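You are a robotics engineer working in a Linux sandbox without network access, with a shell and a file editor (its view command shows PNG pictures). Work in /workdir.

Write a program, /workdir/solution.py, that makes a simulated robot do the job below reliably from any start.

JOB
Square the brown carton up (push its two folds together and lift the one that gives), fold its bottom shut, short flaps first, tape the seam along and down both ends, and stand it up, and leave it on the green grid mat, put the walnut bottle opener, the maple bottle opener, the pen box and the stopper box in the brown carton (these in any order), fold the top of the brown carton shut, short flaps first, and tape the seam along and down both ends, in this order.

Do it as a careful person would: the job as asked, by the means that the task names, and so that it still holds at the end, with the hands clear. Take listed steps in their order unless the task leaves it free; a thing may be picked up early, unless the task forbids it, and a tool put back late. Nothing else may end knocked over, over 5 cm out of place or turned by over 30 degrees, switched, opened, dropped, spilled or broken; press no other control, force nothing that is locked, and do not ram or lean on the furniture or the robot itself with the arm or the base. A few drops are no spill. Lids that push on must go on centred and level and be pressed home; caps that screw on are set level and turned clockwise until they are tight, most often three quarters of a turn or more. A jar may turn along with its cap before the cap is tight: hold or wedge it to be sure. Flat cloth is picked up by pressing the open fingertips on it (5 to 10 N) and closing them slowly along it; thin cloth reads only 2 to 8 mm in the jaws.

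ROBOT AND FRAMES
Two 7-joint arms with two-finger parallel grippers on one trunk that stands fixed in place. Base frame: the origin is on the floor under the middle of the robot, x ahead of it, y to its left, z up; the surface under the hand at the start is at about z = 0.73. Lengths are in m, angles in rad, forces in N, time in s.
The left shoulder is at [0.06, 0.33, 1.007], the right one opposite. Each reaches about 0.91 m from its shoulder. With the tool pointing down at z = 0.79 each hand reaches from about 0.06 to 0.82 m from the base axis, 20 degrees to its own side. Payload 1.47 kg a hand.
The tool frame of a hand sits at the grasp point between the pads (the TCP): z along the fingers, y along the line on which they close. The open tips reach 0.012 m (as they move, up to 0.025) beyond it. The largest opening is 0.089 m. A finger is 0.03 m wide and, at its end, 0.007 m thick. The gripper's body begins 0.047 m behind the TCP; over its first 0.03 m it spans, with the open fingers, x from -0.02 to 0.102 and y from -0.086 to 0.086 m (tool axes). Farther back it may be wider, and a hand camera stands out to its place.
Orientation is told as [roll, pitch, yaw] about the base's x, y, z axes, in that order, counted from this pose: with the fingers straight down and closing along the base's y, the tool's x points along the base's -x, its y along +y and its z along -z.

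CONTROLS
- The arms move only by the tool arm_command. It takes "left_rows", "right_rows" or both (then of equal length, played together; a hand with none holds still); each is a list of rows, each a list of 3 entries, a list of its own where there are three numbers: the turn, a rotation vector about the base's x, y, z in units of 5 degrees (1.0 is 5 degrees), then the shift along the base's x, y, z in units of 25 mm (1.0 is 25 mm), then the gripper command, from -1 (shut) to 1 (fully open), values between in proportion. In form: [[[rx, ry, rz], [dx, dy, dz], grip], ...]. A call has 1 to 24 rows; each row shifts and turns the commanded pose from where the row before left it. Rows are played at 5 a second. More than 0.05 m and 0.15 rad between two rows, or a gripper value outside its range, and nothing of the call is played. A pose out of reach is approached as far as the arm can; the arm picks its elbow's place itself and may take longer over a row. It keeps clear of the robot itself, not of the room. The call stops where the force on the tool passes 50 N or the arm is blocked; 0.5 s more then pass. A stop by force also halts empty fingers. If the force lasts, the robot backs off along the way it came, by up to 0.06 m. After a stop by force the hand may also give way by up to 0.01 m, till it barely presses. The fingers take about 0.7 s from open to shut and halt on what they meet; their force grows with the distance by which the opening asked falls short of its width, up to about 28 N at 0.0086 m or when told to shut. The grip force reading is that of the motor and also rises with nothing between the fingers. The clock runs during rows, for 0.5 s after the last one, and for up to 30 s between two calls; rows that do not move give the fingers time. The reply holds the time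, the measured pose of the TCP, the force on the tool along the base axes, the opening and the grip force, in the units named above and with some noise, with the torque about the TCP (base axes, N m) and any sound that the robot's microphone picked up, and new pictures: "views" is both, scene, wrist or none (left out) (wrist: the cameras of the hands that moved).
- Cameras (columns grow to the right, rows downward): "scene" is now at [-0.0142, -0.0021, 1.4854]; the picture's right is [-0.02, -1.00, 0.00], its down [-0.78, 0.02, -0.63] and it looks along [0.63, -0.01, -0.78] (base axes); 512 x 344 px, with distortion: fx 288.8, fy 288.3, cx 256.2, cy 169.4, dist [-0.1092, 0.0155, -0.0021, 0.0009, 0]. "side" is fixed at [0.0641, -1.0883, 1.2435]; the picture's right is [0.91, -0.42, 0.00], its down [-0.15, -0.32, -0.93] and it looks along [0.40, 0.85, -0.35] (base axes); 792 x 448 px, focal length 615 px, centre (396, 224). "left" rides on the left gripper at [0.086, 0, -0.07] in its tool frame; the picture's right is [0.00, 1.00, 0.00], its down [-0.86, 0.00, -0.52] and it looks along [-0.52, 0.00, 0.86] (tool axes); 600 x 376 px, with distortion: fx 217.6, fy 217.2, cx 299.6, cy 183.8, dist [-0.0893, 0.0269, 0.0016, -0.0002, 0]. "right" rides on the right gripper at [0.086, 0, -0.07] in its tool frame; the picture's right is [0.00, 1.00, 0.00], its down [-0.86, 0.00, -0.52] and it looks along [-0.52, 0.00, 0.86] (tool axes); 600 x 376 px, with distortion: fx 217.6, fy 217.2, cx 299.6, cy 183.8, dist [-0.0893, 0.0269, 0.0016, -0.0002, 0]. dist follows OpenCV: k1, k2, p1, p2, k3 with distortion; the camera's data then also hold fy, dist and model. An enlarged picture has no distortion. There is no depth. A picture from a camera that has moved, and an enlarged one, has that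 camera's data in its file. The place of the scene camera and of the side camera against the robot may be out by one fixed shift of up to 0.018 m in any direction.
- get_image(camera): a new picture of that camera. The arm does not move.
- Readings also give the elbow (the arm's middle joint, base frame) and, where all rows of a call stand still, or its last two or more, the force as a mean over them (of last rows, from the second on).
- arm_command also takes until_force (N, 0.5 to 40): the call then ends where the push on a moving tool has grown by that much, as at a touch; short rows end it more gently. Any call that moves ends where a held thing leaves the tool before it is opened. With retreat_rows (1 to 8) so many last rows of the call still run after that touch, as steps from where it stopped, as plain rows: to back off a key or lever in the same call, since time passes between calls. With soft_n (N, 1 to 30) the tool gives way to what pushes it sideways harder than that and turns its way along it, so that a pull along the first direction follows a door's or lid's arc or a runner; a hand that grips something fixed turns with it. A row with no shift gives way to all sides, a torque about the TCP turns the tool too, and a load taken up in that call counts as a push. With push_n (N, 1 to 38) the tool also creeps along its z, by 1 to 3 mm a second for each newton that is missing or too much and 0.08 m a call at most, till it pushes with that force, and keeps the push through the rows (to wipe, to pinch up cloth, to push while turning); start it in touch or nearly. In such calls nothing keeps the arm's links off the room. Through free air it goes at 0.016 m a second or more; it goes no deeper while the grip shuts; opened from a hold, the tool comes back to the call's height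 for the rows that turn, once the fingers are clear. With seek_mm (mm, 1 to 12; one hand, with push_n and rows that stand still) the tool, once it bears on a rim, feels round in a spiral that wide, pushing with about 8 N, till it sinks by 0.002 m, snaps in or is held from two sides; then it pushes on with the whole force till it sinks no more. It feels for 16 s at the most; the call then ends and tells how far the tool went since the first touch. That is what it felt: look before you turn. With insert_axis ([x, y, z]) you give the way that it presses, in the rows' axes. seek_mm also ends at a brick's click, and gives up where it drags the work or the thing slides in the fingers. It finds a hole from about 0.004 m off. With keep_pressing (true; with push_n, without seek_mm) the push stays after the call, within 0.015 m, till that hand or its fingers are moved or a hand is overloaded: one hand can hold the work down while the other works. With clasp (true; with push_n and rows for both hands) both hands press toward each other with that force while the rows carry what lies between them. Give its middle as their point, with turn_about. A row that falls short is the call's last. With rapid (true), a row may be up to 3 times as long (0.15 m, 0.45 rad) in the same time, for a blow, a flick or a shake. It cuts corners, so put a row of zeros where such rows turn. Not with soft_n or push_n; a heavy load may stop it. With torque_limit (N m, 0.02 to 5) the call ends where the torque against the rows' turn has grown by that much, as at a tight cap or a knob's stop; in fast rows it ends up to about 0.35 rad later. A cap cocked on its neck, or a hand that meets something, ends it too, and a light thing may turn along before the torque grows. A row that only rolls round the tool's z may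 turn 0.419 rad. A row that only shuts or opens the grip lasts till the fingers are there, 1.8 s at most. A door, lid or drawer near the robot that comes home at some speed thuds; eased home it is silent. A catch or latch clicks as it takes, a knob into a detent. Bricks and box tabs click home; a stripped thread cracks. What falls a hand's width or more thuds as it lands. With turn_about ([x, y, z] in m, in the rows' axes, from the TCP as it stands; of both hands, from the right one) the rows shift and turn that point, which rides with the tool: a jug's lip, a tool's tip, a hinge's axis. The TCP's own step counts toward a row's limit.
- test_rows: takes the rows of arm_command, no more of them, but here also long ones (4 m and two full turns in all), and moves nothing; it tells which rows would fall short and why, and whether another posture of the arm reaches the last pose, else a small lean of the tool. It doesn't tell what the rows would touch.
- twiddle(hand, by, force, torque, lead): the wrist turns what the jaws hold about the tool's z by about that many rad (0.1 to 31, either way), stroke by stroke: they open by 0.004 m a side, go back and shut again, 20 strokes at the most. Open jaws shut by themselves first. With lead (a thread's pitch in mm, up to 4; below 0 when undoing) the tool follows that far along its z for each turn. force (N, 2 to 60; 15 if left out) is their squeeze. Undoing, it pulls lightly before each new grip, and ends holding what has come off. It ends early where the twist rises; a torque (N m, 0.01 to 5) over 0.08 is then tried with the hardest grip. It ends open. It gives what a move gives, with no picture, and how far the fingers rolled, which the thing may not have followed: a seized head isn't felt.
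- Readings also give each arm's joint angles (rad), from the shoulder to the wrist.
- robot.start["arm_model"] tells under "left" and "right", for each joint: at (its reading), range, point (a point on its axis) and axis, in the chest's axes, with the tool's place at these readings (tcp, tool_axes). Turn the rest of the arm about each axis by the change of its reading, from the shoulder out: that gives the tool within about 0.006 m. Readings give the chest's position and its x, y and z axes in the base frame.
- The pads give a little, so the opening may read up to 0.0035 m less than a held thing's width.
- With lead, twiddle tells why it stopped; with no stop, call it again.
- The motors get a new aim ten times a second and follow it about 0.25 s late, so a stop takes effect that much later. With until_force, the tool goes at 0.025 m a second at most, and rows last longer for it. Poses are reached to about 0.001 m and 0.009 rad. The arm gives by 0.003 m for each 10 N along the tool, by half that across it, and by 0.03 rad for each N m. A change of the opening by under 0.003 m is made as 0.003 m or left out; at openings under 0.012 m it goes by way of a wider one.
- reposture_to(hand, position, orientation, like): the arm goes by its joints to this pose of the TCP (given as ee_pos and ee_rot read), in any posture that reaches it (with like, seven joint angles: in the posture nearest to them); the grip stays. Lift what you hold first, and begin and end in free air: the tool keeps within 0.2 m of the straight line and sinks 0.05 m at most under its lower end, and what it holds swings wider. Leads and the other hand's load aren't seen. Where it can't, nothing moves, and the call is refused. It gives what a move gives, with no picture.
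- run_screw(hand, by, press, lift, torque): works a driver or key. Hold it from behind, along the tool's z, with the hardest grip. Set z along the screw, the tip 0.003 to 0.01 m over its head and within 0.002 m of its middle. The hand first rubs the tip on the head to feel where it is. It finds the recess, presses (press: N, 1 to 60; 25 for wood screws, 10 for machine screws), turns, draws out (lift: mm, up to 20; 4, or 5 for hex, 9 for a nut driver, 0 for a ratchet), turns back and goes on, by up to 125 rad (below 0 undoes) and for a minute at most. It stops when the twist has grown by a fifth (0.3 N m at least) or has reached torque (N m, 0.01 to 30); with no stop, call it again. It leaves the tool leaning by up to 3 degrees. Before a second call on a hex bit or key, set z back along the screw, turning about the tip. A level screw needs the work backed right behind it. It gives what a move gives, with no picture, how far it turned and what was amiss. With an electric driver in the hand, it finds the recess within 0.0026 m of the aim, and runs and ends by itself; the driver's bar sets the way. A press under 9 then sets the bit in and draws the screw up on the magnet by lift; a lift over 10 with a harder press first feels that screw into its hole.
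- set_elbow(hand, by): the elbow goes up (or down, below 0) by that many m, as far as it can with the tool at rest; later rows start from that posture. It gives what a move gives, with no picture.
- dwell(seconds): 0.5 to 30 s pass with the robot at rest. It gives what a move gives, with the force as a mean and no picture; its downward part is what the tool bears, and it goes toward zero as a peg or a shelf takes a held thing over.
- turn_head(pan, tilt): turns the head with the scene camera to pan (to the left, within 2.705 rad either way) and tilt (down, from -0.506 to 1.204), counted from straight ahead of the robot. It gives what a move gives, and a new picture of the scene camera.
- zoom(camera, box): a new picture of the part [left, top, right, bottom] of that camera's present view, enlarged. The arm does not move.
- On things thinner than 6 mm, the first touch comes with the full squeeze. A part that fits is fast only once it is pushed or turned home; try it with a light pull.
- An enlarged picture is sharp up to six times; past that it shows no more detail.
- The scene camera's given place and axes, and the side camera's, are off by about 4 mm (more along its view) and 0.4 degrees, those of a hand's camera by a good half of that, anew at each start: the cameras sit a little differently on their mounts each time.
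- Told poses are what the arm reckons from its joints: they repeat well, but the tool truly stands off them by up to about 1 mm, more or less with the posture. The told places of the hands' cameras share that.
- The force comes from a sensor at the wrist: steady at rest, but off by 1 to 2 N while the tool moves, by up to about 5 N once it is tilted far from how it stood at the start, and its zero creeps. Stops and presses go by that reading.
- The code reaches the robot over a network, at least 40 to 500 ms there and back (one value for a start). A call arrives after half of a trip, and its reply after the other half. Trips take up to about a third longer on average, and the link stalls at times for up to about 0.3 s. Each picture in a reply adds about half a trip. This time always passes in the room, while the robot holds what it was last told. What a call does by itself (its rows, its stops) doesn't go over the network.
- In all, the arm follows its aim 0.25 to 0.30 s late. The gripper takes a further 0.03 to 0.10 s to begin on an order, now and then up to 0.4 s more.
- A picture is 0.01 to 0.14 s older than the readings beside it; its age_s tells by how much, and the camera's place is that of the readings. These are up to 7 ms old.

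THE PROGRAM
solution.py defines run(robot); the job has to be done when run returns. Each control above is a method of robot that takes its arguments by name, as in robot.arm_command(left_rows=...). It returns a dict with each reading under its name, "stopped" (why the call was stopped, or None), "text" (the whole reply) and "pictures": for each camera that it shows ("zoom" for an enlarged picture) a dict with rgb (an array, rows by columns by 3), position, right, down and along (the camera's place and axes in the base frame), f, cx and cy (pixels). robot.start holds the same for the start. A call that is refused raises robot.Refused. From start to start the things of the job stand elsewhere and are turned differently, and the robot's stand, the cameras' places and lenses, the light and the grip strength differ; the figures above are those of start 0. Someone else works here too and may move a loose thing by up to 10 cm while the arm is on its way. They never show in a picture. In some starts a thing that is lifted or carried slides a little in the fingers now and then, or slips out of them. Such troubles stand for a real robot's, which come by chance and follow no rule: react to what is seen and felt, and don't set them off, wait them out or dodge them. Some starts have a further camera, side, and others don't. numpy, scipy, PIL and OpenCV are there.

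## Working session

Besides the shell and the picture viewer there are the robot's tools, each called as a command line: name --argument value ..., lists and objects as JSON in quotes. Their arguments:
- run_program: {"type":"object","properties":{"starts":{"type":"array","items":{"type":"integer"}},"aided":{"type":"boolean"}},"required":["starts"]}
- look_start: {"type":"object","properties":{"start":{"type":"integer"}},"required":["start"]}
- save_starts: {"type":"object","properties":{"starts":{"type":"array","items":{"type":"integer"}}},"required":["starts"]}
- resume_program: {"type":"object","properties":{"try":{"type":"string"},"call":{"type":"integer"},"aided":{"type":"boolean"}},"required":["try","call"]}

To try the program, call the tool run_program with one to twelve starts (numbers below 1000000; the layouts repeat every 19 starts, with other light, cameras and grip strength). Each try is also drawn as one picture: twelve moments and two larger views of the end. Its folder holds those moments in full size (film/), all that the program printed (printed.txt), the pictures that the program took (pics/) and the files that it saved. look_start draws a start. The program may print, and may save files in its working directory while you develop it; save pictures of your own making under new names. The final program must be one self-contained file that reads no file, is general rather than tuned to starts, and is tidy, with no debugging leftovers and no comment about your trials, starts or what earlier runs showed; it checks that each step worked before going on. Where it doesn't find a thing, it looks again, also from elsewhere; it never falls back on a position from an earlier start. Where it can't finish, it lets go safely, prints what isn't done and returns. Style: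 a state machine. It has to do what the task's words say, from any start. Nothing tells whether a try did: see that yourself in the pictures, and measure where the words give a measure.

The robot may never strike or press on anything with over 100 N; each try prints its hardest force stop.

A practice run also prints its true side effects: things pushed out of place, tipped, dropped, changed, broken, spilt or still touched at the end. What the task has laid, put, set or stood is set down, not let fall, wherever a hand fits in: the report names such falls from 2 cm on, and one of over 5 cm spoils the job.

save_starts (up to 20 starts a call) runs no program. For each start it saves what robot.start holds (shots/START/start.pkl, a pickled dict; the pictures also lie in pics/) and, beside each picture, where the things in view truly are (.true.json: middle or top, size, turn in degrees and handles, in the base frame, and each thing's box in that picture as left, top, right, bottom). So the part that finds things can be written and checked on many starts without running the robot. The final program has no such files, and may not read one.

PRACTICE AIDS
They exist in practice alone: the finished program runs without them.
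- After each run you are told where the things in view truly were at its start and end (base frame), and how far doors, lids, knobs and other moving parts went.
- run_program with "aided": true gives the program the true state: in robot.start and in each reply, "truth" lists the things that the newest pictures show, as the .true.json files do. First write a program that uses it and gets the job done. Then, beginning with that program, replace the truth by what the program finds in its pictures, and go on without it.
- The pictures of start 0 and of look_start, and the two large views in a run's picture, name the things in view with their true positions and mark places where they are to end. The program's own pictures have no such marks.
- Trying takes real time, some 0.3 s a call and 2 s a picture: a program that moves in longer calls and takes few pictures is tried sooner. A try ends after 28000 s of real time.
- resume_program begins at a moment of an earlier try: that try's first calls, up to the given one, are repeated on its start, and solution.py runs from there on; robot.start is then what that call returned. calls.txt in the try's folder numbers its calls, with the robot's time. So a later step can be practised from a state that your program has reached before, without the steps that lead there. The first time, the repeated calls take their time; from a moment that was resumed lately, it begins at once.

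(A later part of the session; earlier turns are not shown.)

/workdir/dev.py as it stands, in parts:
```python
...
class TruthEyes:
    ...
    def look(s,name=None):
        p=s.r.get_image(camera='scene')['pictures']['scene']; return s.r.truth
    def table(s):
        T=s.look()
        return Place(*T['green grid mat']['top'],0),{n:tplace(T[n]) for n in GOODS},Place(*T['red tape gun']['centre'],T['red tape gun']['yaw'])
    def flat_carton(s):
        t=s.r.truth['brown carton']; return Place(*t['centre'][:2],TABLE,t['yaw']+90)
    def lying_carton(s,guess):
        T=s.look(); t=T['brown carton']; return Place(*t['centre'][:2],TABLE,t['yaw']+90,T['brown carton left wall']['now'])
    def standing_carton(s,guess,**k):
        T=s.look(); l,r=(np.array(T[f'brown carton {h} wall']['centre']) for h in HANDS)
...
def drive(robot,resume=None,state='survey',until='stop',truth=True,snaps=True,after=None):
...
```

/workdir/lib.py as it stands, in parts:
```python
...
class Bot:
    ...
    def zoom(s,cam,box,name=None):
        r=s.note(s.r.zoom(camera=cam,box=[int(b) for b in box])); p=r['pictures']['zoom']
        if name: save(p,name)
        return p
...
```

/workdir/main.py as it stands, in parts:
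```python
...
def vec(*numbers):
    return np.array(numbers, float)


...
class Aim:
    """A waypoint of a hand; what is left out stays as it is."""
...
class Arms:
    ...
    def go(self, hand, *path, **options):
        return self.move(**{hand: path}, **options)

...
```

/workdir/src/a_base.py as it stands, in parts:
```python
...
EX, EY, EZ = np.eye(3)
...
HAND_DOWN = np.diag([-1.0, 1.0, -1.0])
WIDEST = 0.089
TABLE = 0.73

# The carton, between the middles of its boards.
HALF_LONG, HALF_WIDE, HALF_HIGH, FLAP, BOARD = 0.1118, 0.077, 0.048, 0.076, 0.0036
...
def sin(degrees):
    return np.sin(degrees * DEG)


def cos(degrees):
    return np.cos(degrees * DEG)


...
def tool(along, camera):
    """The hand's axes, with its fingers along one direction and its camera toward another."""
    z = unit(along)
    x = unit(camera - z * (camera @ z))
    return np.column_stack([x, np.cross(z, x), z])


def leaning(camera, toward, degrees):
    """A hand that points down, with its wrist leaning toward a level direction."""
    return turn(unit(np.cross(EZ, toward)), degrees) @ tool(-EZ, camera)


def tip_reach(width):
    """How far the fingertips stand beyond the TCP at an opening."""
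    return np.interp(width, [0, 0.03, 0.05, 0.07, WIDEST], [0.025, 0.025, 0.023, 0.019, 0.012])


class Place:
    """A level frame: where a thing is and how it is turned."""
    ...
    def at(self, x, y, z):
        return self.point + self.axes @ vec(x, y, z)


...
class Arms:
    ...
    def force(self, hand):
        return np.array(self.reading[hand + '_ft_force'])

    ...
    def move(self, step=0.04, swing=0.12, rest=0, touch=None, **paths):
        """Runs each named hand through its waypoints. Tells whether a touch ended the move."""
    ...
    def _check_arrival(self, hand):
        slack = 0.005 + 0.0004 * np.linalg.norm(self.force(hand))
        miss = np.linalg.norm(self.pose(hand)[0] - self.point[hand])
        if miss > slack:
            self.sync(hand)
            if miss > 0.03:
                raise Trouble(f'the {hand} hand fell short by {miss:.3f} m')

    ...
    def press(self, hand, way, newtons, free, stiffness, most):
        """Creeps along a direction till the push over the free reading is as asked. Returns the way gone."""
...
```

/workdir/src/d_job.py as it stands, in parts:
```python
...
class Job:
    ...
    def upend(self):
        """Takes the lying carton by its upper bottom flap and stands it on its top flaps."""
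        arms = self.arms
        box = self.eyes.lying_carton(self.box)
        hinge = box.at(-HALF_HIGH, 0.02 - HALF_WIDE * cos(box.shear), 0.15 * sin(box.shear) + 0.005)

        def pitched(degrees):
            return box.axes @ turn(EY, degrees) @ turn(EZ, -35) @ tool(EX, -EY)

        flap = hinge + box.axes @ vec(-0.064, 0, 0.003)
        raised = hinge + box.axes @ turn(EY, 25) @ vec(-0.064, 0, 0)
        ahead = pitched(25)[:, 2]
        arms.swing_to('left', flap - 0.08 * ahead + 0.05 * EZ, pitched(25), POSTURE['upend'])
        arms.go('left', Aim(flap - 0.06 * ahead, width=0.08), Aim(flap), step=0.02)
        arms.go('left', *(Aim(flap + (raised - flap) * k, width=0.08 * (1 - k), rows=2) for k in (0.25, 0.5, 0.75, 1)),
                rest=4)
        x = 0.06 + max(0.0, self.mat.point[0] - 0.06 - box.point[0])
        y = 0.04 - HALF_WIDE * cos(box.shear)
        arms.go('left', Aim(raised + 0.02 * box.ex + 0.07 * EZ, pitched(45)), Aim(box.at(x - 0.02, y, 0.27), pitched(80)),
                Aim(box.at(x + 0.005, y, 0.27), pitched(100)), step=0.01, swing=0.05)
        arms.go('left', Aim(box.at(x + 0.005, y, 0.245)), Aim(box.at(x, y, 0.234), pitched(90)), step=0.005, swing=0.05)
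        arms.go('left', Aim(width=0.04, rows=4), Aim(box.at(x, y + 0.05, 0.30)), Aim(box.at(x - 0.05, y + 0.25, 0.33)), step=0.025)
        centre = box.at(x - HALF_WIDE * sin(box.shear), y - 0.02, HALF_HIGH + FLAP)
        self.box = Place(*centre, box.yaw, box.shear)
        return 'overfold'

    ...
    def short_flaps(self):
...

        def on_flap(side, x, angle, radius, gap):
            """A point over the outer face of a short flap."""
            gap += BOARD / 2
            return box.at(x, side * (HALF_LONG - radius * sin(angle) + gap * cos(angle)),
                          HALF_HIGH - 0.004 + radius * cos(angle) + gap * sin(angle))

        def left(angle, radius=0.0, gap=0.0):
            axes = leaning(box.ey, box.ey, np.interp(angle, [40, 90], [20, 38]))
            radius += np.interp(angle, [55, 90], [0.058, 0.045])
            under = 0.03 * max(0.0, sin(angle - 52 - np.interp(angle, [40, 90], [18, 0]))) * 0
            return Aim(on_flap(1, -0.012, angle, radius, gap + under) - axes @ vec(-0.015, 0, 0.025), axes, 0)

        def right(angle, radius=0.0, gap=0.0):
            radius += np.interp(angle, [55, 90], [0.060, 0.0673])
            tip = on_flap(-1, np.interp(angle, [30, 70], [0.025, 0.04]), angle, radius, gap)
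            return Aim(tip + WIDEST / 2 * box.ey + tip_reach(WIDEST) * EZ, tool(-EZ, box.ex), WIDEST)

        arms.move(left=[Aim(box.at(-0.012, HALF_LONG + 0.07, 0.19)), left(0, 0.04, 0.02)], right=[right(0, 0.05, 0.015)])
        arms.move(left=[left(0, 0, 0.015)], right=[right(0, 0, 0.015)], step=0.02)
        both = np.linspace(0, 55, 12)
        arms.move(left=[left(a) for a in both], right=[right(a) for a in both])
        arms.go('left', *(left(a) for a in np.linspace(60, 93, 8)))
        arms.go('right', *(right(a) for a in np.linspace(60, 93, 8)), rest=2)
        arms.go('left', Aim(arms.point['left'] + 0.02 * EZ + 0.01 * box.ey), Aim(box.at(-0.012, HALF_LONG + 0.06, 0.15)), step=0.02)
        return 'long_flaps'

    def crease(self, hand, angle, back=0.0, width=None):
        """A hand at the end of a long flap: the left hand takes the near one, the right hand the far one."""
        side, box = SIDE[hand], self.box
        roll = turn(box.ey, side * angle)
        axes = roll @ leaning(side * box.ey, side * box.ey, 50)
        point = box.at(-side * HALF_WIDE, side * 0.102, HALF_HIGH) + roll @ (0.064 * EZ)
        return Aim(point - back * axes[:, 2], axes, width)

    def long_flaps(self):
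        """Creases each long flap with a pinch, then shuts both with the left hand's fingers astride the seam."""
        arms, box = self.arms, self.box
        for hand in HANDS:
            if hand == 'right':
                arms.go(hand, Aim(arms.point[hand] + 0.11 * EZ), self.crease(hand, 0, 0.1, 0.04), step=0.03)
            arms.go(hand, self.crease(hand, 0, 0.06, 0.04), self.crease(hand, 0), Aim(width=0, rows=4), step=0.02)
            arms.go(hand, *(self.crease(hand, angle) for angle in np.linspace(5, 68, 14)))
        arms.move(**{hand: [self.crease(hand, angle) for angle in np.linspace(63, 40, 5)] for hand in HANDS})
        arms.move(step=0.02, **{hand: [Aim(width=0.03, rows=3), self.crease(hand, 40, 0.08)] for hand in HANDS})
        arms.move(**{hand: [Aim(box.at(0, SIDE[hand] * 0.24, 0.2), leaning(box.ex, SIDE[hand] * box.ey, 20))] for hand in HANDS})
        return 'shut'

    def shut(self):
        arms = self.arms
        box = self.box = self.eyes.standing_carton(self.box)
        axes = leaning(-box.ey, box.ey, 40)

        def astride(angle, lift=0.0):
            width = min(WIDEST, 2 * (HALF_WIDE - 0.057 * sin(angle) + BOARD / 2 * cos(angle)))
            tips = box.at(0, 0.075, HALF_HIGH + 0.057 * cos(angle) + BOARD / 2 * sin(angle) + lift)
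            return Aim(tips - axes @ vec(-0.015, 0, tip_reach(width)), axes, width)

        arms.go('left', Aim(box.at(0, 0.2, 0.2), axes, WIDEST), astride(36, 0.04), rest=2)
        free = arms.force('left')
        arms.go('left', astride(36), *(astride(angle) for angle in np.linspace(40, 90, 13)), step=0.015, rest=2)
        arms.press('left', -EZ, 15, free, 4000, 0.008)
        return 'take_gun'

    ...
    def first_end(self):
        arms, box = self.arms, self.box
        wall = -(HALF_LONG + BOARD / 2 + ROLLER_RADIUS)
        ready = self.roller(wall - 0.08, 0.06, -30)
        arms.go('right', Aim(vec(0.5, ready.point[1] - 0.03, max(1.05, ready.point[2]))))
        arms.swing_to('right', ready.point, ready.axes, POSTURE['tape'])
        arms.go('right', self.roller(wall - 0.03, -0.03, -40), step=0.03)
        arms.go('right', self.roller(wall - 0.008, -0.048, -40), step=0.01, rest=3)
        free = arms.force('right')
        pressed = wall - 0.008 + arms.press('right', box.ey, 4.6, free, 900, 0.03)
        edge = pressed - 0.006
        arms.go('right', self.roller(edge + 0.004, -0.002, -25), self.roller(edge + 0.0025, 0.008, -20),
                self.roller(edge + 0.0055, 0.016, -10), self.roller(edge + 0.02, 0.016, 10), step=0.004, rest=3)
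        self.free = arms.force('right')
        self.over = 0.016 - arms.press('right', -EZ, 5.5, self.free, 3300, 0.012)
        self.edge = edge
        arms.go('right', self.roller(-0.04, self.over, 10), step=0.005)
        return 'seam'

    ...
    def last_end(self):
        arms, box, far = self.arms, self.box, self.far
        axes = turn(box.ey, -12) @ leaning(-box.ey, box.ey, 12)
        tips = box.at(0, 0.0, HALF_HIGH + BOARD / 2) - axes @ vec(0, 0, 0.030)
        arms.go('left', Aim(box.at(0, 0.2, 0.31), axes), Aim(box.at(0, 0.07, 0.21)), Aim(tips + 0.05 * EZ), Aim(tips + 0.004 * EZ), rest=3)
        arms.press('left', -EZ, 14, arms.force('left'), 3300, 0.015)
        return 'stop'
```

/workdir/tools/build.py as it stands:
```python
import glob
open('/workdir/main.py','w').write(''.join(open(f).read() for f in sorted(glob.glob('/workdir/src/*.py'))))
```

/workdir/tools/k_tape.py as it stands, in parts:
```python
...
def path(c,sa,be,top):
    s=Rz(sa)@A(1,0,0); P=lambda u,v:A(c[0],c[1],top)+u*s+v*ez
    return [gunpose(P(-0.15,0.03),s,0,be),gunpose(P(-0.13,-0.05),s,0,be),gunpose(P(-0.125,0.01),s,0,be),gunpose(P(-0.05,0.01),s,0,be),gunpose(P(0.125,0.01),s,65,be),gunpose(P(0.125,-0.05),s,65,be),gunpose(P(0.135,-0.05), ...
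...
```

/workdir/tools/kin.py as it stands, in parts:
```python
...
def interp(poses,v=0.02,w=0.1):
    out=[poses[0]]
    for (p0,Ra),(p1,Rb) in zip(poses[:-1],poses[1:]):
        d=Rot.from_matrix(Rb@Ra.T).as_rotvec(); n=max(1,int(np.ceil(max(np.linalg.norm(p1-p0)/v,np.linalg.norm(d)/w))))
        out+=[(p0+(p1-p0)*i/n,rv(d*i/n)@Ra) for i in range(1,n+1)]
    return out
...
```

View /workdir/tmp/m.png

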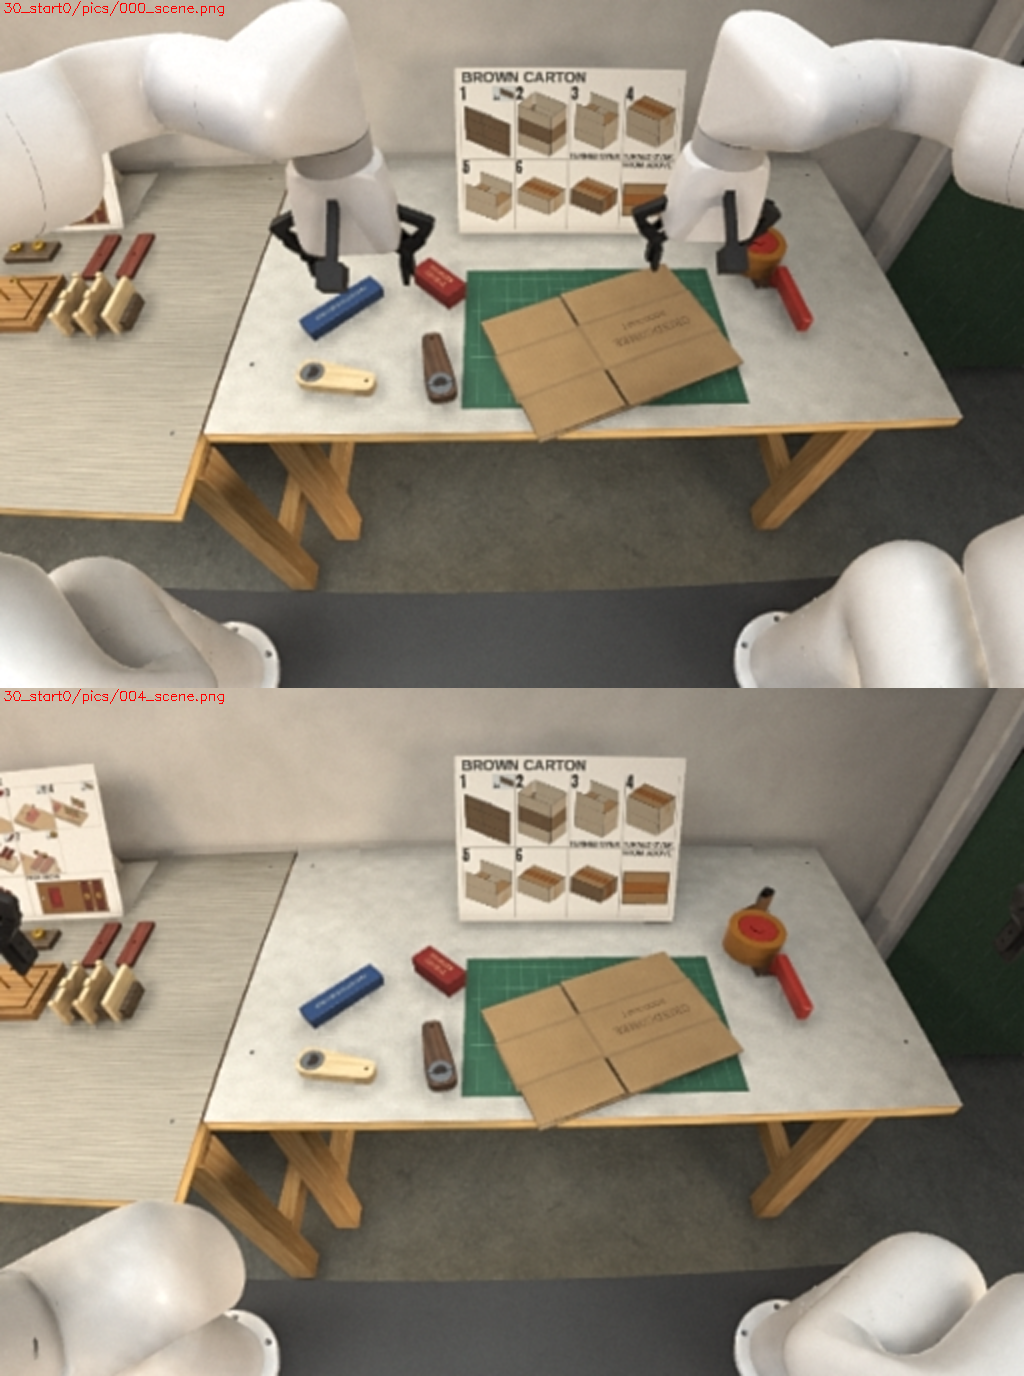

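```bash
cd /workdir; python3 - <<'E'
s=open('dev.py').read()
s=s.replace("""        T=s.look()
        return Place(*T['green grid mat']""","""        T=s.look()
        for b in([100,100,280,240],[200,100,400,240],[300,80,480,220]): s.r.zoom(camera='scene',box=b)
        if 'red tape gun' not in T:
            for y in(-0.45,-0.55,-0.38):
                s.arms.go('right',Aim(vec(0.6,y,1.0))); s.r.get_image(camera='right')
                if 'red tape gun' in T: break
        return Place(*T['green grid mat']""")
open('dev.py','w').write(s)
E
cat > tools/lg <<'E'
#!/bin/bash
# print log of the last (or given) run, optionally from a pattern on
d=${D:-$(ls -d /workdir/runs/* | tail -1)}
if [ -n "$1" ]; then sed -n "/== $1/,\$p" $d/log.txt | cut -c1-${W:-220}; else cut -c1-${W:-220} $d/log.txt; fi
E
chmod +x tools/lg
```

```text
(no output)
```

run_program --starts '[0]' --aided true

```text
start 0: the program ran to its end; ended at 185 s after 72 calls; force stops 0; side effects: carton back bottom is still touched; carton front bottom is still touched; picture: runs/031_start0/film.png
truly, at the start (base frame, m): brown carton middle [0.532, -0.108, 0.732], turned -69.0 degrees; green grid mat top [0.588, -0.16, 0.73], turned -90.0 degrees; walnut bottle opener middle [0.511, 0.105, 0.741], turned 102.0 degrees; brown carton inside top [0.493, -0.123, 0.808], turned -69.0 degrees; maple bottle opener middle [0.489, 0.262, 0.741], turned -11.0 degrees; pen box middle [0.639, 0.276, 0.743], turned 44.0 degrees; stopper box middle [0.688, 0.111, 0.749], turned 45.0 degrees; brown carton back bottom flap middle [0.506, -0.279, 0.741], turned to 0.0 degrees (shut 90.0, open 0.0); brown carton right bottom flap middle [0.522, -0.31, 0.734], turned to -0.0 degrees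 (shut 90.0, open 0.0); brown carton back wall middle [0.586, -0.247, 0.741], turned to 178.0 degrees (shut 90.0, open 0.0); brown carton front bottom flap middle [0.452, -0.139, 0.732], turned to 0.0 degrees (shut 90.0, open 0.0); brown carton left bottom flap middle [0.443, -0.105, 0.738], turned to 0.0 degrees (shut 90.0, open 0.0); brown carton right wall middle [0.599, -0.28, 0.734], turned to 2.0 degrees (shut 90.0, open 0.0); brown carton left wall middle [0.52, -0.075, 0.738], turned to 2.0 degrees (shut 90.0, open 0.0); brown carton back top flap middle [0.667, -0.216, 0.741], turned to 0.0 degrees (shut 90.0, open 0.0); brown carton right top flap middle [0.676, -0.25, 0.734], turned to -0.0 degrees (shut 90.0, open 0.0)
truly, at the end (base frame, m): brown carton middle [0.476, -0.166, 0.854], turned -75.0 degrees; green grid mat top [0.588, -0.16, 0.73], turned -90.0 degrees; walnut bottle opener middle [0.511, 0.105, 0.741], turned 102.0 degrees; brown carton inside top [0.55, -0.146, 0.896], turned -75.0 degrees; maple bottle opener middle [0.489, 0.262, 0.741], turned -11.0 degrees; pen box middle [0.639, 0.276, 0.743], turned 44.0 degrees; stopper box middle [0.688, 0.111, 0.749], turned 45.0 degrees; brown carton left bottom flap middle [0.532, -0.075, 0.898], turned to 89.7 degrees (shut 90.0, open 0.0); brown carton left wall middle [0.522, -0.038, 0.854], turned to 89.8 degrees (shut 90.0, open 0.0); brown carton back bottom flap middle [0.588, -0.137, 0.902], turned to 89.5 degrees (shut 90.0, open 0.0); brown carton front bottom flap middle [0.513, -0.156, 0.902], turned to 90.0 degrees (shut 90.0, open 0.0); brown carton back wall middle [0.625, -0.127, 0.854], turned to 90.2 degrees (shut 90.0, open 0.0); brown carton right bottom flap middle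 [0.57, -0.218, 0.898], turned to 89.7 degrees (shut 90.0, open 0.0); brown carton left top flap middle [0.522, -0.037, 0.771], turned to -1.3 degrees (shut 90.0, open 0.0); brown carton back top flap middle [0.624, -0.127, 0.768], turned to 1.1 degrees (shut 90.0, open 0.0); brown carton front top flap middle [0.476, -0.166, 0.768], turned to 0.1 degrees (shut 90.0, open 0.0)
truly, parts that move: brown carton back bottom flap turns from 90 (shut) to 0 (open) degrees: 0 at the start, -16.2 to 89.5 on the way, 89.5 at the end; brown carton right bottom flap turns from 90 (shut) to 0 (open) degrees: -0 at the start, -0.2 to 92.7 on the way, 89.7 at the end; brown carton back wall turns from 90 (shut) to 0 (open) degrees: 178 at the start, 45 to 178 on the way, 90.2 at the end; brown carton front bottom flap turns from 90 (shut) to 0 (open) degrees: 0 at the start, -0.4 to 90 on the way, 90 at the end; brown carton left bottom flap turns from 90 (shut) to 0 (open) degrees: 0 at the start, 0 to 122.2 on the way, 89.7 at the end; brown carton right wall turns from 90 (shut) to 0 (open) degrees: 2 at the start, 2 to 135 on the way, 89.9 at the end; brown carton left wall turns from 90 (shut) to 0 (open) degrees: 2 at the start, 2 to 135 on the way, 89.8 at the end; brown carton back top flap turns from 90 (shut) to 0 (open) degrees: 0 at the start, -2.2 to 2.1 on the way, 1.1 at the end
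0:survey 8:square 28:upend 37:overfold 46:short_flaps 54:long_flaps 63:shut TROUBLE the left hand found nothing to press on
real 166
```

```bash
cd /workdir; tools/lg
```

```text
== survey
1 park:256 t3 L[0.36 0.52 1.12] F[-0.4 0.4 0.3] w89 q[-0.6 -0.4 0.0 2.0 0.0 1.5 -0.6] lw2 c[0.532, -0.108, 0.732] y-69.0 t0
2 park:256 t7 R[0.36 -0.56 1.12] F[-0.2 0.0 -0.2] w89 q[0.5 -0.6 -0.8 1.9 -0.4 1.6 -0.2] lw2? c[0.532, -0.108, 0.732] y-69.0 t0
7 table:55 t12 R[0.599 -0.451 1.001] F[0.1 -0.2 0.2] w89 lw2? c[0.532, -0.108, 0.732] y-69.0 t0
== square
9 square:278 t18 L[0.486 0.013 0.9] F[-0.1 0.6 0.4] w89 q[0.6 0.3 0.0 1.9 -0.0 1.0 2.6] lw2 c[0.532, -0.108, 0.732] y-69.0 t0
10 square:278 t21 R[0.632 -0.37 0.9] F[-0.1 -0.1 0.0] w89 q[0.8 0.7 -1.1 1.7 0.6 1.2 0.7] lw2 c[0.532, -0.108, 0.732] y-69.0 t0
11 square:279 t22 L[0.485 0.015 0.821] F[0.0 0.4 0.2] w50 R[0.633 -0.37 0.82] F[0.1 0.1 0.3] w50 lw2 c[0.532, -0.108, 0.732] y-69.0 t0
12 square:280 t24 L[0.485 0.015 0.756] F[0.1 0.3 0.3] w50 R[0.633 -0.37 0.756] F[-0.1 -0.1 -0.4] w50 lw2 c[0.532, -0.108, 0.732] y-69.0 t0
13 square:281 t26 L[0.486 0.011 0.755] F[0.0 0.6 0.2] w50 lw2 c[0.532, -0.108, 0.732] y-69.0 t0
14 square:282 t29 R[0.628 -0.361 0.756] F[0.6 -0.8 -0.4] w50 lw2 c[0.531, -0.103, 0.732] y-69.0 t0 stopped in row 15 (right hand): the force on the tool changed by as much as was asked; the commanded pose now 
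15 square:284 t31 R[0.627 -0.359 0.756] F[2.0 -4.2 0.6] w50 lw2 c[0.53, -0.102, 0.732] y-69.0 t0
16 square:307 t34 L[0.494 -0.006 0.862] F[-6.7 15.4 4.1] w50 R[0.628 -0.368 0.755] F[6.3 -15.0 -4.9] w50 lw2 c[0.537, -0.118, 0.808] y-70.0 t17
17 square:307 t36 L[0.507 -0.022 0.892] F[-4.7 13.0 9.1] w51 R[0.619 -0.358 0.759] F[7.0 -12.3 -1.1] w50 lw42 rb0 c[0.54, -0.118, 0.802] y-72.0 t40
18 square:307 t39 L[0.528 -0.024 0.897] F[-0.8 9.7 7.0] w51 R[0.575 -0.358 0.81] F[4.0 -9.1 2.6] w50 lw66 rb0 c[0.543, -0.123, 0.805] y-82.0 t42
19 square:307 t42 L[0.543 -0.042 0.91] F[1.3 5.2 3.3] w50 R[0.539 -0.324 0.863] F[1.1 -3.4 1.1] w50 lw98 rb0 c[0.547, -0.137, 0.811] y-89.0 t46
20 square:307 t45 L[0.54 -0.066 0.925] F[0.4 2.0 -0.6] w50 R[0.538 -0.295 0.888] F[-0.4 -1.2 -0.7] w50 lw120 rb0 c[0.541, -0.153, 0.82] y-91.0 t53
21 square:307 t47 L[0.54 -0.036 0.897] F[0.5 1.4 -0.4] w50 R[0.538 -0.296 0.888] F[-0.1 -1.4 -0.9] w50 lw110 rb0 c[0.543, -0.139, 0.805] y-89.0 t42
22 square:307 t50 L[0.54 0.002 0.84] F[-0.1 0.8 -0.2] w50 R[0.539 -0.271 0.898] F[-0.4 -1.1 -0.1] w50 lw103 rb0 c[0.542, -0.121, 0.779] y-90.0 t25
23 square:307 t52 L[0.54 0.02 0.778] F[0.3 2.3 -0.7] w50 R[0.539 -0.235 0.904] F[-0.2 -2.0 -0.5] w50 lw99 rb0 c[0.543, -0.115, 0.747] y-90.0 t7
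24 square:308 t56 R[0.538 -0.295 0.904] F[-0.1 0.2 0.2] w50 lw59 rb0 c[0.544, -0.118, 0.732] y-90.0 t0
25 square:309 t59 L[0.54 0.045 0.778] F[0.2 0.1 0.4] w50 lw59 rb0 c[0.544, -0.118, 0.732] y-90.0 t0
26 square:310 t61 L[0.49 0.166 1.028] F[-0.4 0.2 0.1] w50 R[0.538 -0.395 1.054] F[0.0 0.0 0.1] w50 lw59 rb0 c[0.544, -0.118, 0.732] y-90.0 t0
27 park:256 t64 R[0.36 -0.56 1.12] F[0.0 0.1 -0.2] w50 q[0.5 -0.6 -0.8 1.9 -0.4 1.6 -0.2] lw59 rb0 c[0.544, -0.118, 0.732] y-90.0 t0
== upend
30 upend:328 t70 L[0.372 -0.092 0.944] F[-0.4 0.7 0.1] w50 q[0.7 -0.1 0.4 2.5 -2.5 0.6 1.4] lw59 rb0 c[0.544, -0.118, 0.732] y-90.0 t0
31 upend:329 t72 L[0.433 -0.137 0.867] F[-0.1 1.0 -0.3] w80 lw59 rb0 c[0.544, -0.118, 0.732] y-90.0 t0
32 upend:330 t76 L[0.439 -0.137 0.891] F[0.8 0.3 0.2] w4 bb-16 lt0 lw47 rb0 c[0.536, -0.094, 0.743] y-90.0 t8
33 upend:334 t82 L[0.592 -0.118 1.0] F[-0.4 0.7 -0.5] w4 bb-6 lt-1 lw58 rb0 c[0.476, -0.098, 0.858] y-90.0 t79
34 upend:334 t83 L[0.61 -0.118 1.001] F[0.1 0.6 -0.2] w4 bb-6 lt-1 lw59 rb0 c[0.463, -0.098, 0.891] y-90.0 t93
35 upend:336 t86 L[0.604 -0.119 0.972] F[-0.6 -0.2 7.8] w4 bb0 bt2 lt-1 lw58 rb0 c[0.471, -0.099, 0.854] y-90.0 t90
36 upend:337 t91 L[0.554 0.134 1.052] F[-0.2 0.4 0.3] w40 bb-2 bt1 ft1 lt-1 lw59 rb0 c[0.471, -0.099, 0.854] y-90.0 t90
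== overfold
39 overfold:352 t95 L[0.539 -0.026 1.04] F[0.2 0.5 0.3] w40 q[0.3 0.5 0.5 1.2 -0.2 1.5 0.2] bb-2 bt1? ft1 lt-1 lw59 rb0 c[0.471, -0.099, 0.854] y-90.0 t90
40 overfold:352 t98 R[0.536 -0.25 1.04] F[0.2 0.3 0.0] w50 q[0.4 0.0 -0.2 1.8 0.0 1.3 0.7] bb-2 bt1? ft1? lt-1 lw59 rb0 rt0 c[0.471, -0.099, 0.854] y-90.0 t90
41 overfold:353 t104 L[0.538 -0.025 0.955] F[-0.1 1.5 0.4] w4 R[0.536 -0.249 0.955] F[0.1 -1.3 0.4] w4 bb-2 bt1? ft1? lt-1 lw58 rb0 rt0 c[0.472, -0.099, 0.854] y-90.0 t90
42 overfold:359 t110 L[0.535 -0.027 0.964] F[-4.4 0.9 -0.7] w4 R[0.538 -0.248 0.966] F[4.1 0.7 -1.0] w4 bb-2 bt1? ft1? lb1 lt-1 lw135 rb0 rt0 c[0.483, -0.19, 0.863] y-90.0 t89
43 overfold:359 t115 L[0.52 -0.042 0.965] F[-0.9 3.3 -0.3] w4 R[0.58 -0.258 0.965] F[0.8 -2.1 -1.0] w4 bb-2 bt1? ft1? lb0 lt-1 lw90 rb0 rt0 c[0.476, -0.17, 0.864] y-75.0 t90
44 overfold:360 t117 L[0.521 -0.042 0.955] F[-0.1 0.3 0.3] w40 R[0.579 -0.257 0.955] F[0.1 0.2 -0.2] w40 bb-2 bt1? ft1? lb0 lt-1 lw90 rb0 rt0 c[0.476, -0.169, 0.854] y-75.0 t90
45 overfold:361 t119 L[0.52 -0.042 1.015] F[0.0 0.7 0.2] w40 R[0.579 -0.257 1.015] F[0.3 0.4 -0.1] w40 bb-2 bt1? ft1? lb0 lt-1 lw90 rb0 rt0 c[0.476, -0.169, 0.854] y-75.0 t90
== short_flaps
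48 short_flaps:389 t124 L[0.499 -0.001 1.015] F[-0.5 0.4 0.2] w0 R[0.596 -0.223 1.02] F[-0.1 -0.1 0.0] w89 bb-2 bt1? ft1? lb0 lt-1 lw90 rb0 rt0 c[0.476, -0.169, 0.854] y-75.0 t90
49 short_flaps:390 t126 L[0.5 -0.007 0.975] F[-0.2 0.2 -0.2] w0 R[0.597 -0.222 0.97] F[-0.1 0.7 0.2] w89 bb-2 bt1? ft1? lb0 lt-1 lw90 rb0 rt0 c[0.476, -0.169, 0.854] y-75.0 t90
50 short_flaps:392 t129 L[0.517 -0.065 0.952] F[-0.4 3.4 2.9] w0 R[0.59 -0.159 0.947] F[0.8 -3.2 1.4] w89 bb-2 bt1 ft1? lb51 lt-1 lw90 rb52 rt0? c[0.483, -0.173, 0.854] y-71.0 t90
51 short_flaps:393 t131 L[0.516 -0.064 0.914] F[-0.3 -0.7 6.7] w0 bb-2 bt1? ft0 lb121 lt-1 lw90 rb52 rt0? c[0.483, -0.173, 0.854] y-71.0 t90
52 short_flaps:394 t134 R[0.589 -0.137 0.91] F[0.6 -1.3 3.3] w89 bb-2 bt0 ft0? lb122 lt-1 lw88 rb92 rt0? c[0.486, -0.17, 0.854] y-69.0 t90
53 short_flaps:395 t137 L[0.494 0.014 1.004] F[-0.3 0.4 -0.3] w0 bb-2 bt0 ft0? lb92 lt-1? lw87 rb91 rt0 c[0.483, -0.163, 0.854] y-70.0 t90
== long_flaps
55 long_flaps:412 t141 L[0.451 -0.068 0.966] F[2.2 2.0 0.2] w4 bb-2 bt0 fb0 ft0? lb92 lt-1? lw88 rb91 rt0 c[0.48, -0.162, 0.854] y-73.0 t90
56 long_flaps:413 t145 L[0.507 -0.055 0.927] F[1.5 1.3 1.7] w4 bb-2 bt-2 fb67 ft0? lb92 lt-1 lw89 rb92 rt0? c[0.478, -0.166, 0.854] y-74.0 t90
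57 long_flaps:411 t150 R[0.671 -0.302 1.031] F[-0.2 1.3 -0.5] w40 bb-2 bt-2? fb67 ft1 lb88 lt-1 lw89 rb88 rt0? c[0.477, -0.166, 0.854] y-74.0 t90
58 long_flaps:412 t153 R[0.651 -0.227 0.965] F[1.7 1.2 -0.5] w4 bb0 bt-2? fb67 ft1 lb88 lt-1 lw89 rb88 rt0? c[0.475, -0.166, 0.854] y-75.0 t90
59 long_flaps:413 t157 R[0.594 -0.242 0.927] F[1.7 1.8 2.7] w4 bb67 bt-2? fb68 ft1? lb88 lt-1 lw89 rb88 rt0 c[0.475, -0.165, 0.854] y-75.0 t90
60 long_flaps:414 t159 L[0.49 -0.06 0.951] F[-1.3 0.4 0.0] w4 R[0.611 -0.238 0.95] F[1.3 0.8 1.0] w4 bb40 bt-2? fb40 ft1? lb86 lt-1 lw89 rb86 rt0 c[0.475, -0.165, 0.854] y-75.0 t90
61 long_flaps:415 t162 L[0.506 0.008 0.991] F[0.5 0.1 0.0] w30 R[0.594 -0.305 0.99] F[0.4 1.1 0.0] w30 bb32 bt-2? fb36 ft1? lb85 lt-1 lw89 rb85 rt0 c[0.475, -0.165, 0.854] y-75.0 t90
62 long_flaps:416 t166 L[0.49 0.083 1.053] F[0.2 0.4 -0.1] w30 R[0.611 -0.381 1.053] F[0.5 0.8 -0.3] w30 bb32 bt-2? fb36 ft1? lb85 lt-1 lw89 rb85 rt0 c[0.475, -0.165, 0.854] y-75.0 t90
== shut
65 shut:429 t172 L[0.533 -0.076 1.008] F[0.0 0.5 -0.2] w89 bb32 bt0 fb36 ft1? lb85 lt-1 lw89 rb85 rt0? c[0.475, -0.165, 0.854] y-75.0 t90
66 shut:431 t177 L[0.532 -0.07 0.94] F[0.4 -0.6 10.1] w39 bb80 bt1 fb81 lb89 lt-1 lw89 rb89 rt0? c[0.476, -0.166, 0.854] y-75.0 t90
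67 shut:432 t178 L[0.532 -0.07 0.938] F[0.7 -0.8 9.5] w39 bb82 bt1 fb83 lb89 lt-1 lw89 rb89 rt0? c[0.476, -0.166, 0.854] y-75.0 t90
68 shut:432 t180 L[0.532 -0.07 0.936] F[0.1 -0.3 9.2] w39 bb84 bt1 fb85 lb89 lt-1 lw89 rb89 rt0? c[0.476, -0.166, 0.854] y-75.0 t90
69 shut:432 t181 L[0.532 -0.07 0.935] F[1.0 -0.7 8.8] w39 bb85 bt1 fb86 lb89 lt-1 lw89 rb89 rt0? c[0.476, -0.166, 0.854] y-75.0 t90
70 shut:432 t183 L[0.532 -0.07 0.933] F[0.0 -0.8 8.7] w39 bb88 bt1 fb88 lb89 lt-1 lw89 rb89 rt0? c[0.476, -0.166, 0.854] y-75.0 t90
71 shut:432 t184 L[0.532 -0.07 0.931] F[0.8 -1.1 9.2] w39 bb89 bt1 fb90 ft0 lb89 lt-1 lw89 rb89 rt0? c[0.476, -0.166, 0.854] y-75.0 t90
TROUBLE the left hand found nothing to press on
```

```bash
cd /workdir; python3 - <<'E'
s=open('src/d_job.py').read()
a=s.index("        def on_flap(side, x"); b=s.index("        arms.move(left=[Aim(box.at(-0.012, HALF_LONG + 0.07")
s=s[:a]+'''        def on_flap(side, x, angle, radius, gap):
            """A point over the outer face of a short flap."""
            gap += BOARD / 2
            return box.at(x, side * (HALF_LONG - radius * sin(angle) + gap * cos(angle)),
                          HALF_HIGH - 0.004 + radius * cos(angle) + gap * sin(angle))

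        def left(angle, radius=0.0, gap=0.0):
            lean = np.interp(angle, [40, 90], [20, 38])
            axes = leaning(box.ey, box.ey, lean)
            radius += np.interp(angle, [40, 90], [0.053, 0.045])
            tip = on_flap(1, -0.015, angle, radius, gap + FINGER_HALF * abs(cos(angle + lean)))
            return Aim(tip - tip_reach(0) * axes[:, 2], axes, 0)

        def right(angle, radius=0.0, gap=0.0):
            tip = on_flap(-1, 0.03, angle, radius + np.interp(angle, [55, 90], [0.060, 0.0673]), gap)
            return Aim(tip + WIDEST / 2 * box.ey + tip_reach(WIDEST) * EZ, tool(-EZ, box.ex), WIDEST)

'''+s[b:]
s=s.replace("arms.go('left', *(left(a) for a in np.linspace(60, 93, 8)))","arms.go('left', *(left(a) for a in np.linspace(60, 96, 8)))")
s=s.replace("for angle in np.linspace(5, 68, 14)))","for angle in np.linspace(5, 72, 14)))").replace("np.linspace(63, 40, 5)","np.linspace(66, 42, 5)").replace("self.crease(hand, 40, 0.08)","self.crease(hand, 42, 0.08)")
s=s.replace("Aim(box.at(x, y, 0.234), pitched(90))","Aim(box.at(x, y, 0.239), pitched(90))").replace("box.at(x + 0.005, y, 0.245)","box.at(x + 0.005, y, 0.249)")
s=s.replace("""step=0.015, rest=2)
        arms.press('left', -EZ, 15, free, 4000, 0.008)""","""astride(90, -0.007), step=0.015, rest=2)
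        arms.press('left', -EZ, 16, free, 1800, 0.015)""")
s=s.replace("arms.press('left', -EZ, 14, arms.force('left'), 3300, 0.015)","arms.press('left', -EZ, 14, arms.force('left'), 2000, 0.025)")
s=s.replace("self.free, 3300, 0.012","self.free, 3000, 0.014")
open('src/d_job.py','w').write(s)
s=open('src/a_base.py').read()
s=s.replace("WIDEST = 0.089\n","WIDEST = 0.089\nFINGER_HALF = 0.015\n").replace("slack = 0.005 + 0.0004 *","slack = 0.005 + 0.0008 *")
open('src/a_base.py','w').write(s)
E
python3 tools/build.py; cat > solution.py <<'E'
import sys; sys.path.insert(0,'/workdir')
from dev import *
def run(robot): drive(robot,'/workdir/runs/031_start0/m046_short_flaps.pkl')
E
```

```text
(no output)
```

resume_program --try "031_start0" --call 46 --aided true

```text
start 0: the program ran to its end; ended at 267 s after 57 calls; force stops 0; side effects: tape gun is still touched; picture: runs/032_start0/film.png
truly, at the start (base frame, m): brown carton middle [0.532, -0.108, 0.732], turned -69.0 degrees; green grid mat top [0.588, -0.16, 0.73], turned -90.0 degrees; walnut bottle opener middle [0.511, 0.105, 0.741], turned 102.0 degrees; brown carton inside top [0.493, -0.123, 0.808], turned -69.0 degrees; maple bottle opener middle [0.489, 0.262, 0.741], turned -11.0 degrees; pen box middle [0.639, 0.276, 0.743], turned 44.0 degrees; stopper box middle [0.688, 0.111, 0.749], turned 45.0 degrees; brown carton back bottom flap middle [0.506, -0.279, 0.741], turned to 0.0 degrees (shut 90.0, open 0.0); brown carton right bottom flap middle [0.522, -0.31, 0.734], turned to -0.0 degrees (shut 90.0, open 0.0); brown carton back wall middle [0.586, -0.247, 0.741], turned to 178.0 degrees (shut 90.0, open 0.0); brown carton front bottom flap middle [0.452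, -0.139, 0.732], turned to 0.0 degrees (shut 90.0, open 0.0); brown carton left bottom flap middle [0.443, -0.105, 0.738], turned to 0.0 degrees (shut 90.0, open 0.0); brown carton right wall middle [0.599, -0.28, 0.734], turned to 2.0 degrees (shut 90.0, open 0.0); brown carton left wall middle [0.52, -0.075, 0.738], turned to 2.0 degrees (shut 90.0, open 0.0); brown carton back top flap middle [0.667, -0.216, 0.741], turned to 0.0 degrees (shut 90.0, open 0.0); brown carton right top flap middle [0.676, -0.25, 0.734], turned to -0.0 degrees (shut 90.0, open 0.0)
truly, at the end (base frame, m): brown carton middle [0.472, -0.172, 0.854], turned -75.0 degrees; green grid mat top [0.588, -0.16, 0.73], turned -90.0 degrees; walnut bottle opener middle [0.511, 0.105, 0.741], turned 102.0 degrees; brown carton inside top [0.546, -0.152, 0.896], turned -75.0 degrees; maple bottle opener middle [0.489, 0.262, 0.741], turned -11.0 degrees; pen box middle [0.639, 0.276, 0.743], turned 44.0 degrees; stopper box middle [0.688, 0.111, 0.749], turned 45.0 degrees; red tape gun middle [0.506, 0.01, 1.028], turned -73.0 degrees; brown carton left bottom flap middle [0.527, -0.081, 0.898], turned to 90.0 degrees (shut 90.0, open 0.0); brown carton left wall middle [0.517, -0.044, 0.854], turned to 89.7 degrees (shut 90.0, open 0.0); brown carton front bottom flap middle [0.508, -0.162, 0.902], turned to 90.3 degrees (shut 90.0, open 0.0); brown carton back bottom flap middle [0.583, -0.142, 0.902], turned to 90.2 degrees (shut 90.0, open 0.0); brown carton left top flap middle [0.517, -0.043, 0.772], turned to -1.2 degrees (shut 90.0, open 0.0); brown carton back wall middle [0.62, -0.132, 0.854], turned to 90.3 degrees (shut 90.0, open 0.0); brown carton right bottom flap middle [0.565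, -0.223, 0.898], turned to 90.0 degrees (shut 90.0, open 0.0); brown carton front top flap middle [0.472, -0.171, 0.768], turned to 0.5 degrees (shut 90.0, open 0.0)
truly, parts that move: brown carton back bottom flap turns from 90 (shut) to 0 (open) degrees: 0 at the start, -16.2 to 90.3 on the way, 90.2 at the end; brown carton right bottom flap turns from 90 (shut) to 0 (open) degrees: -0 at the start, -0 to 90.4 on the way, 90 at the end; brown carton back wall turns from 90 (shut) to 0 (open) degrees: 178 at the start, 45 to 178 on the way, 90.3 at the end; brown carton front bottom flap turns from 90 (shut) to 0 (open) degrees: 0 at the start, -4.9 to 90.3 on the way, 90.3 at the end; brown carton left bottom flap turns from 90 (shut) to 0 (open) degrees: 0 at the start, 0 to 101.4 on the way, 90 at the end; brown carton right wall turns from 90 (shut) to 0 (open) degrees: 2 at the start, 2 to 135 on the way, 89.7 at the end; brown carton left wall turns from 90 (shut) to 0 (open) degrees: 2 at the start, 2 to 135 on the way, 89.7 at the end; brown carton back top flap turns from 90 (shut) to 0 (open) degrees: 0 at the start, -0.6 to 2.1 on the way, 0.9 at the end
46:short_flaps 54:long_flaps 63:shut 69:take_gun 75:first_end 97:seam TROUBLE the right hand fell short by 0.047 m
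real 164
```

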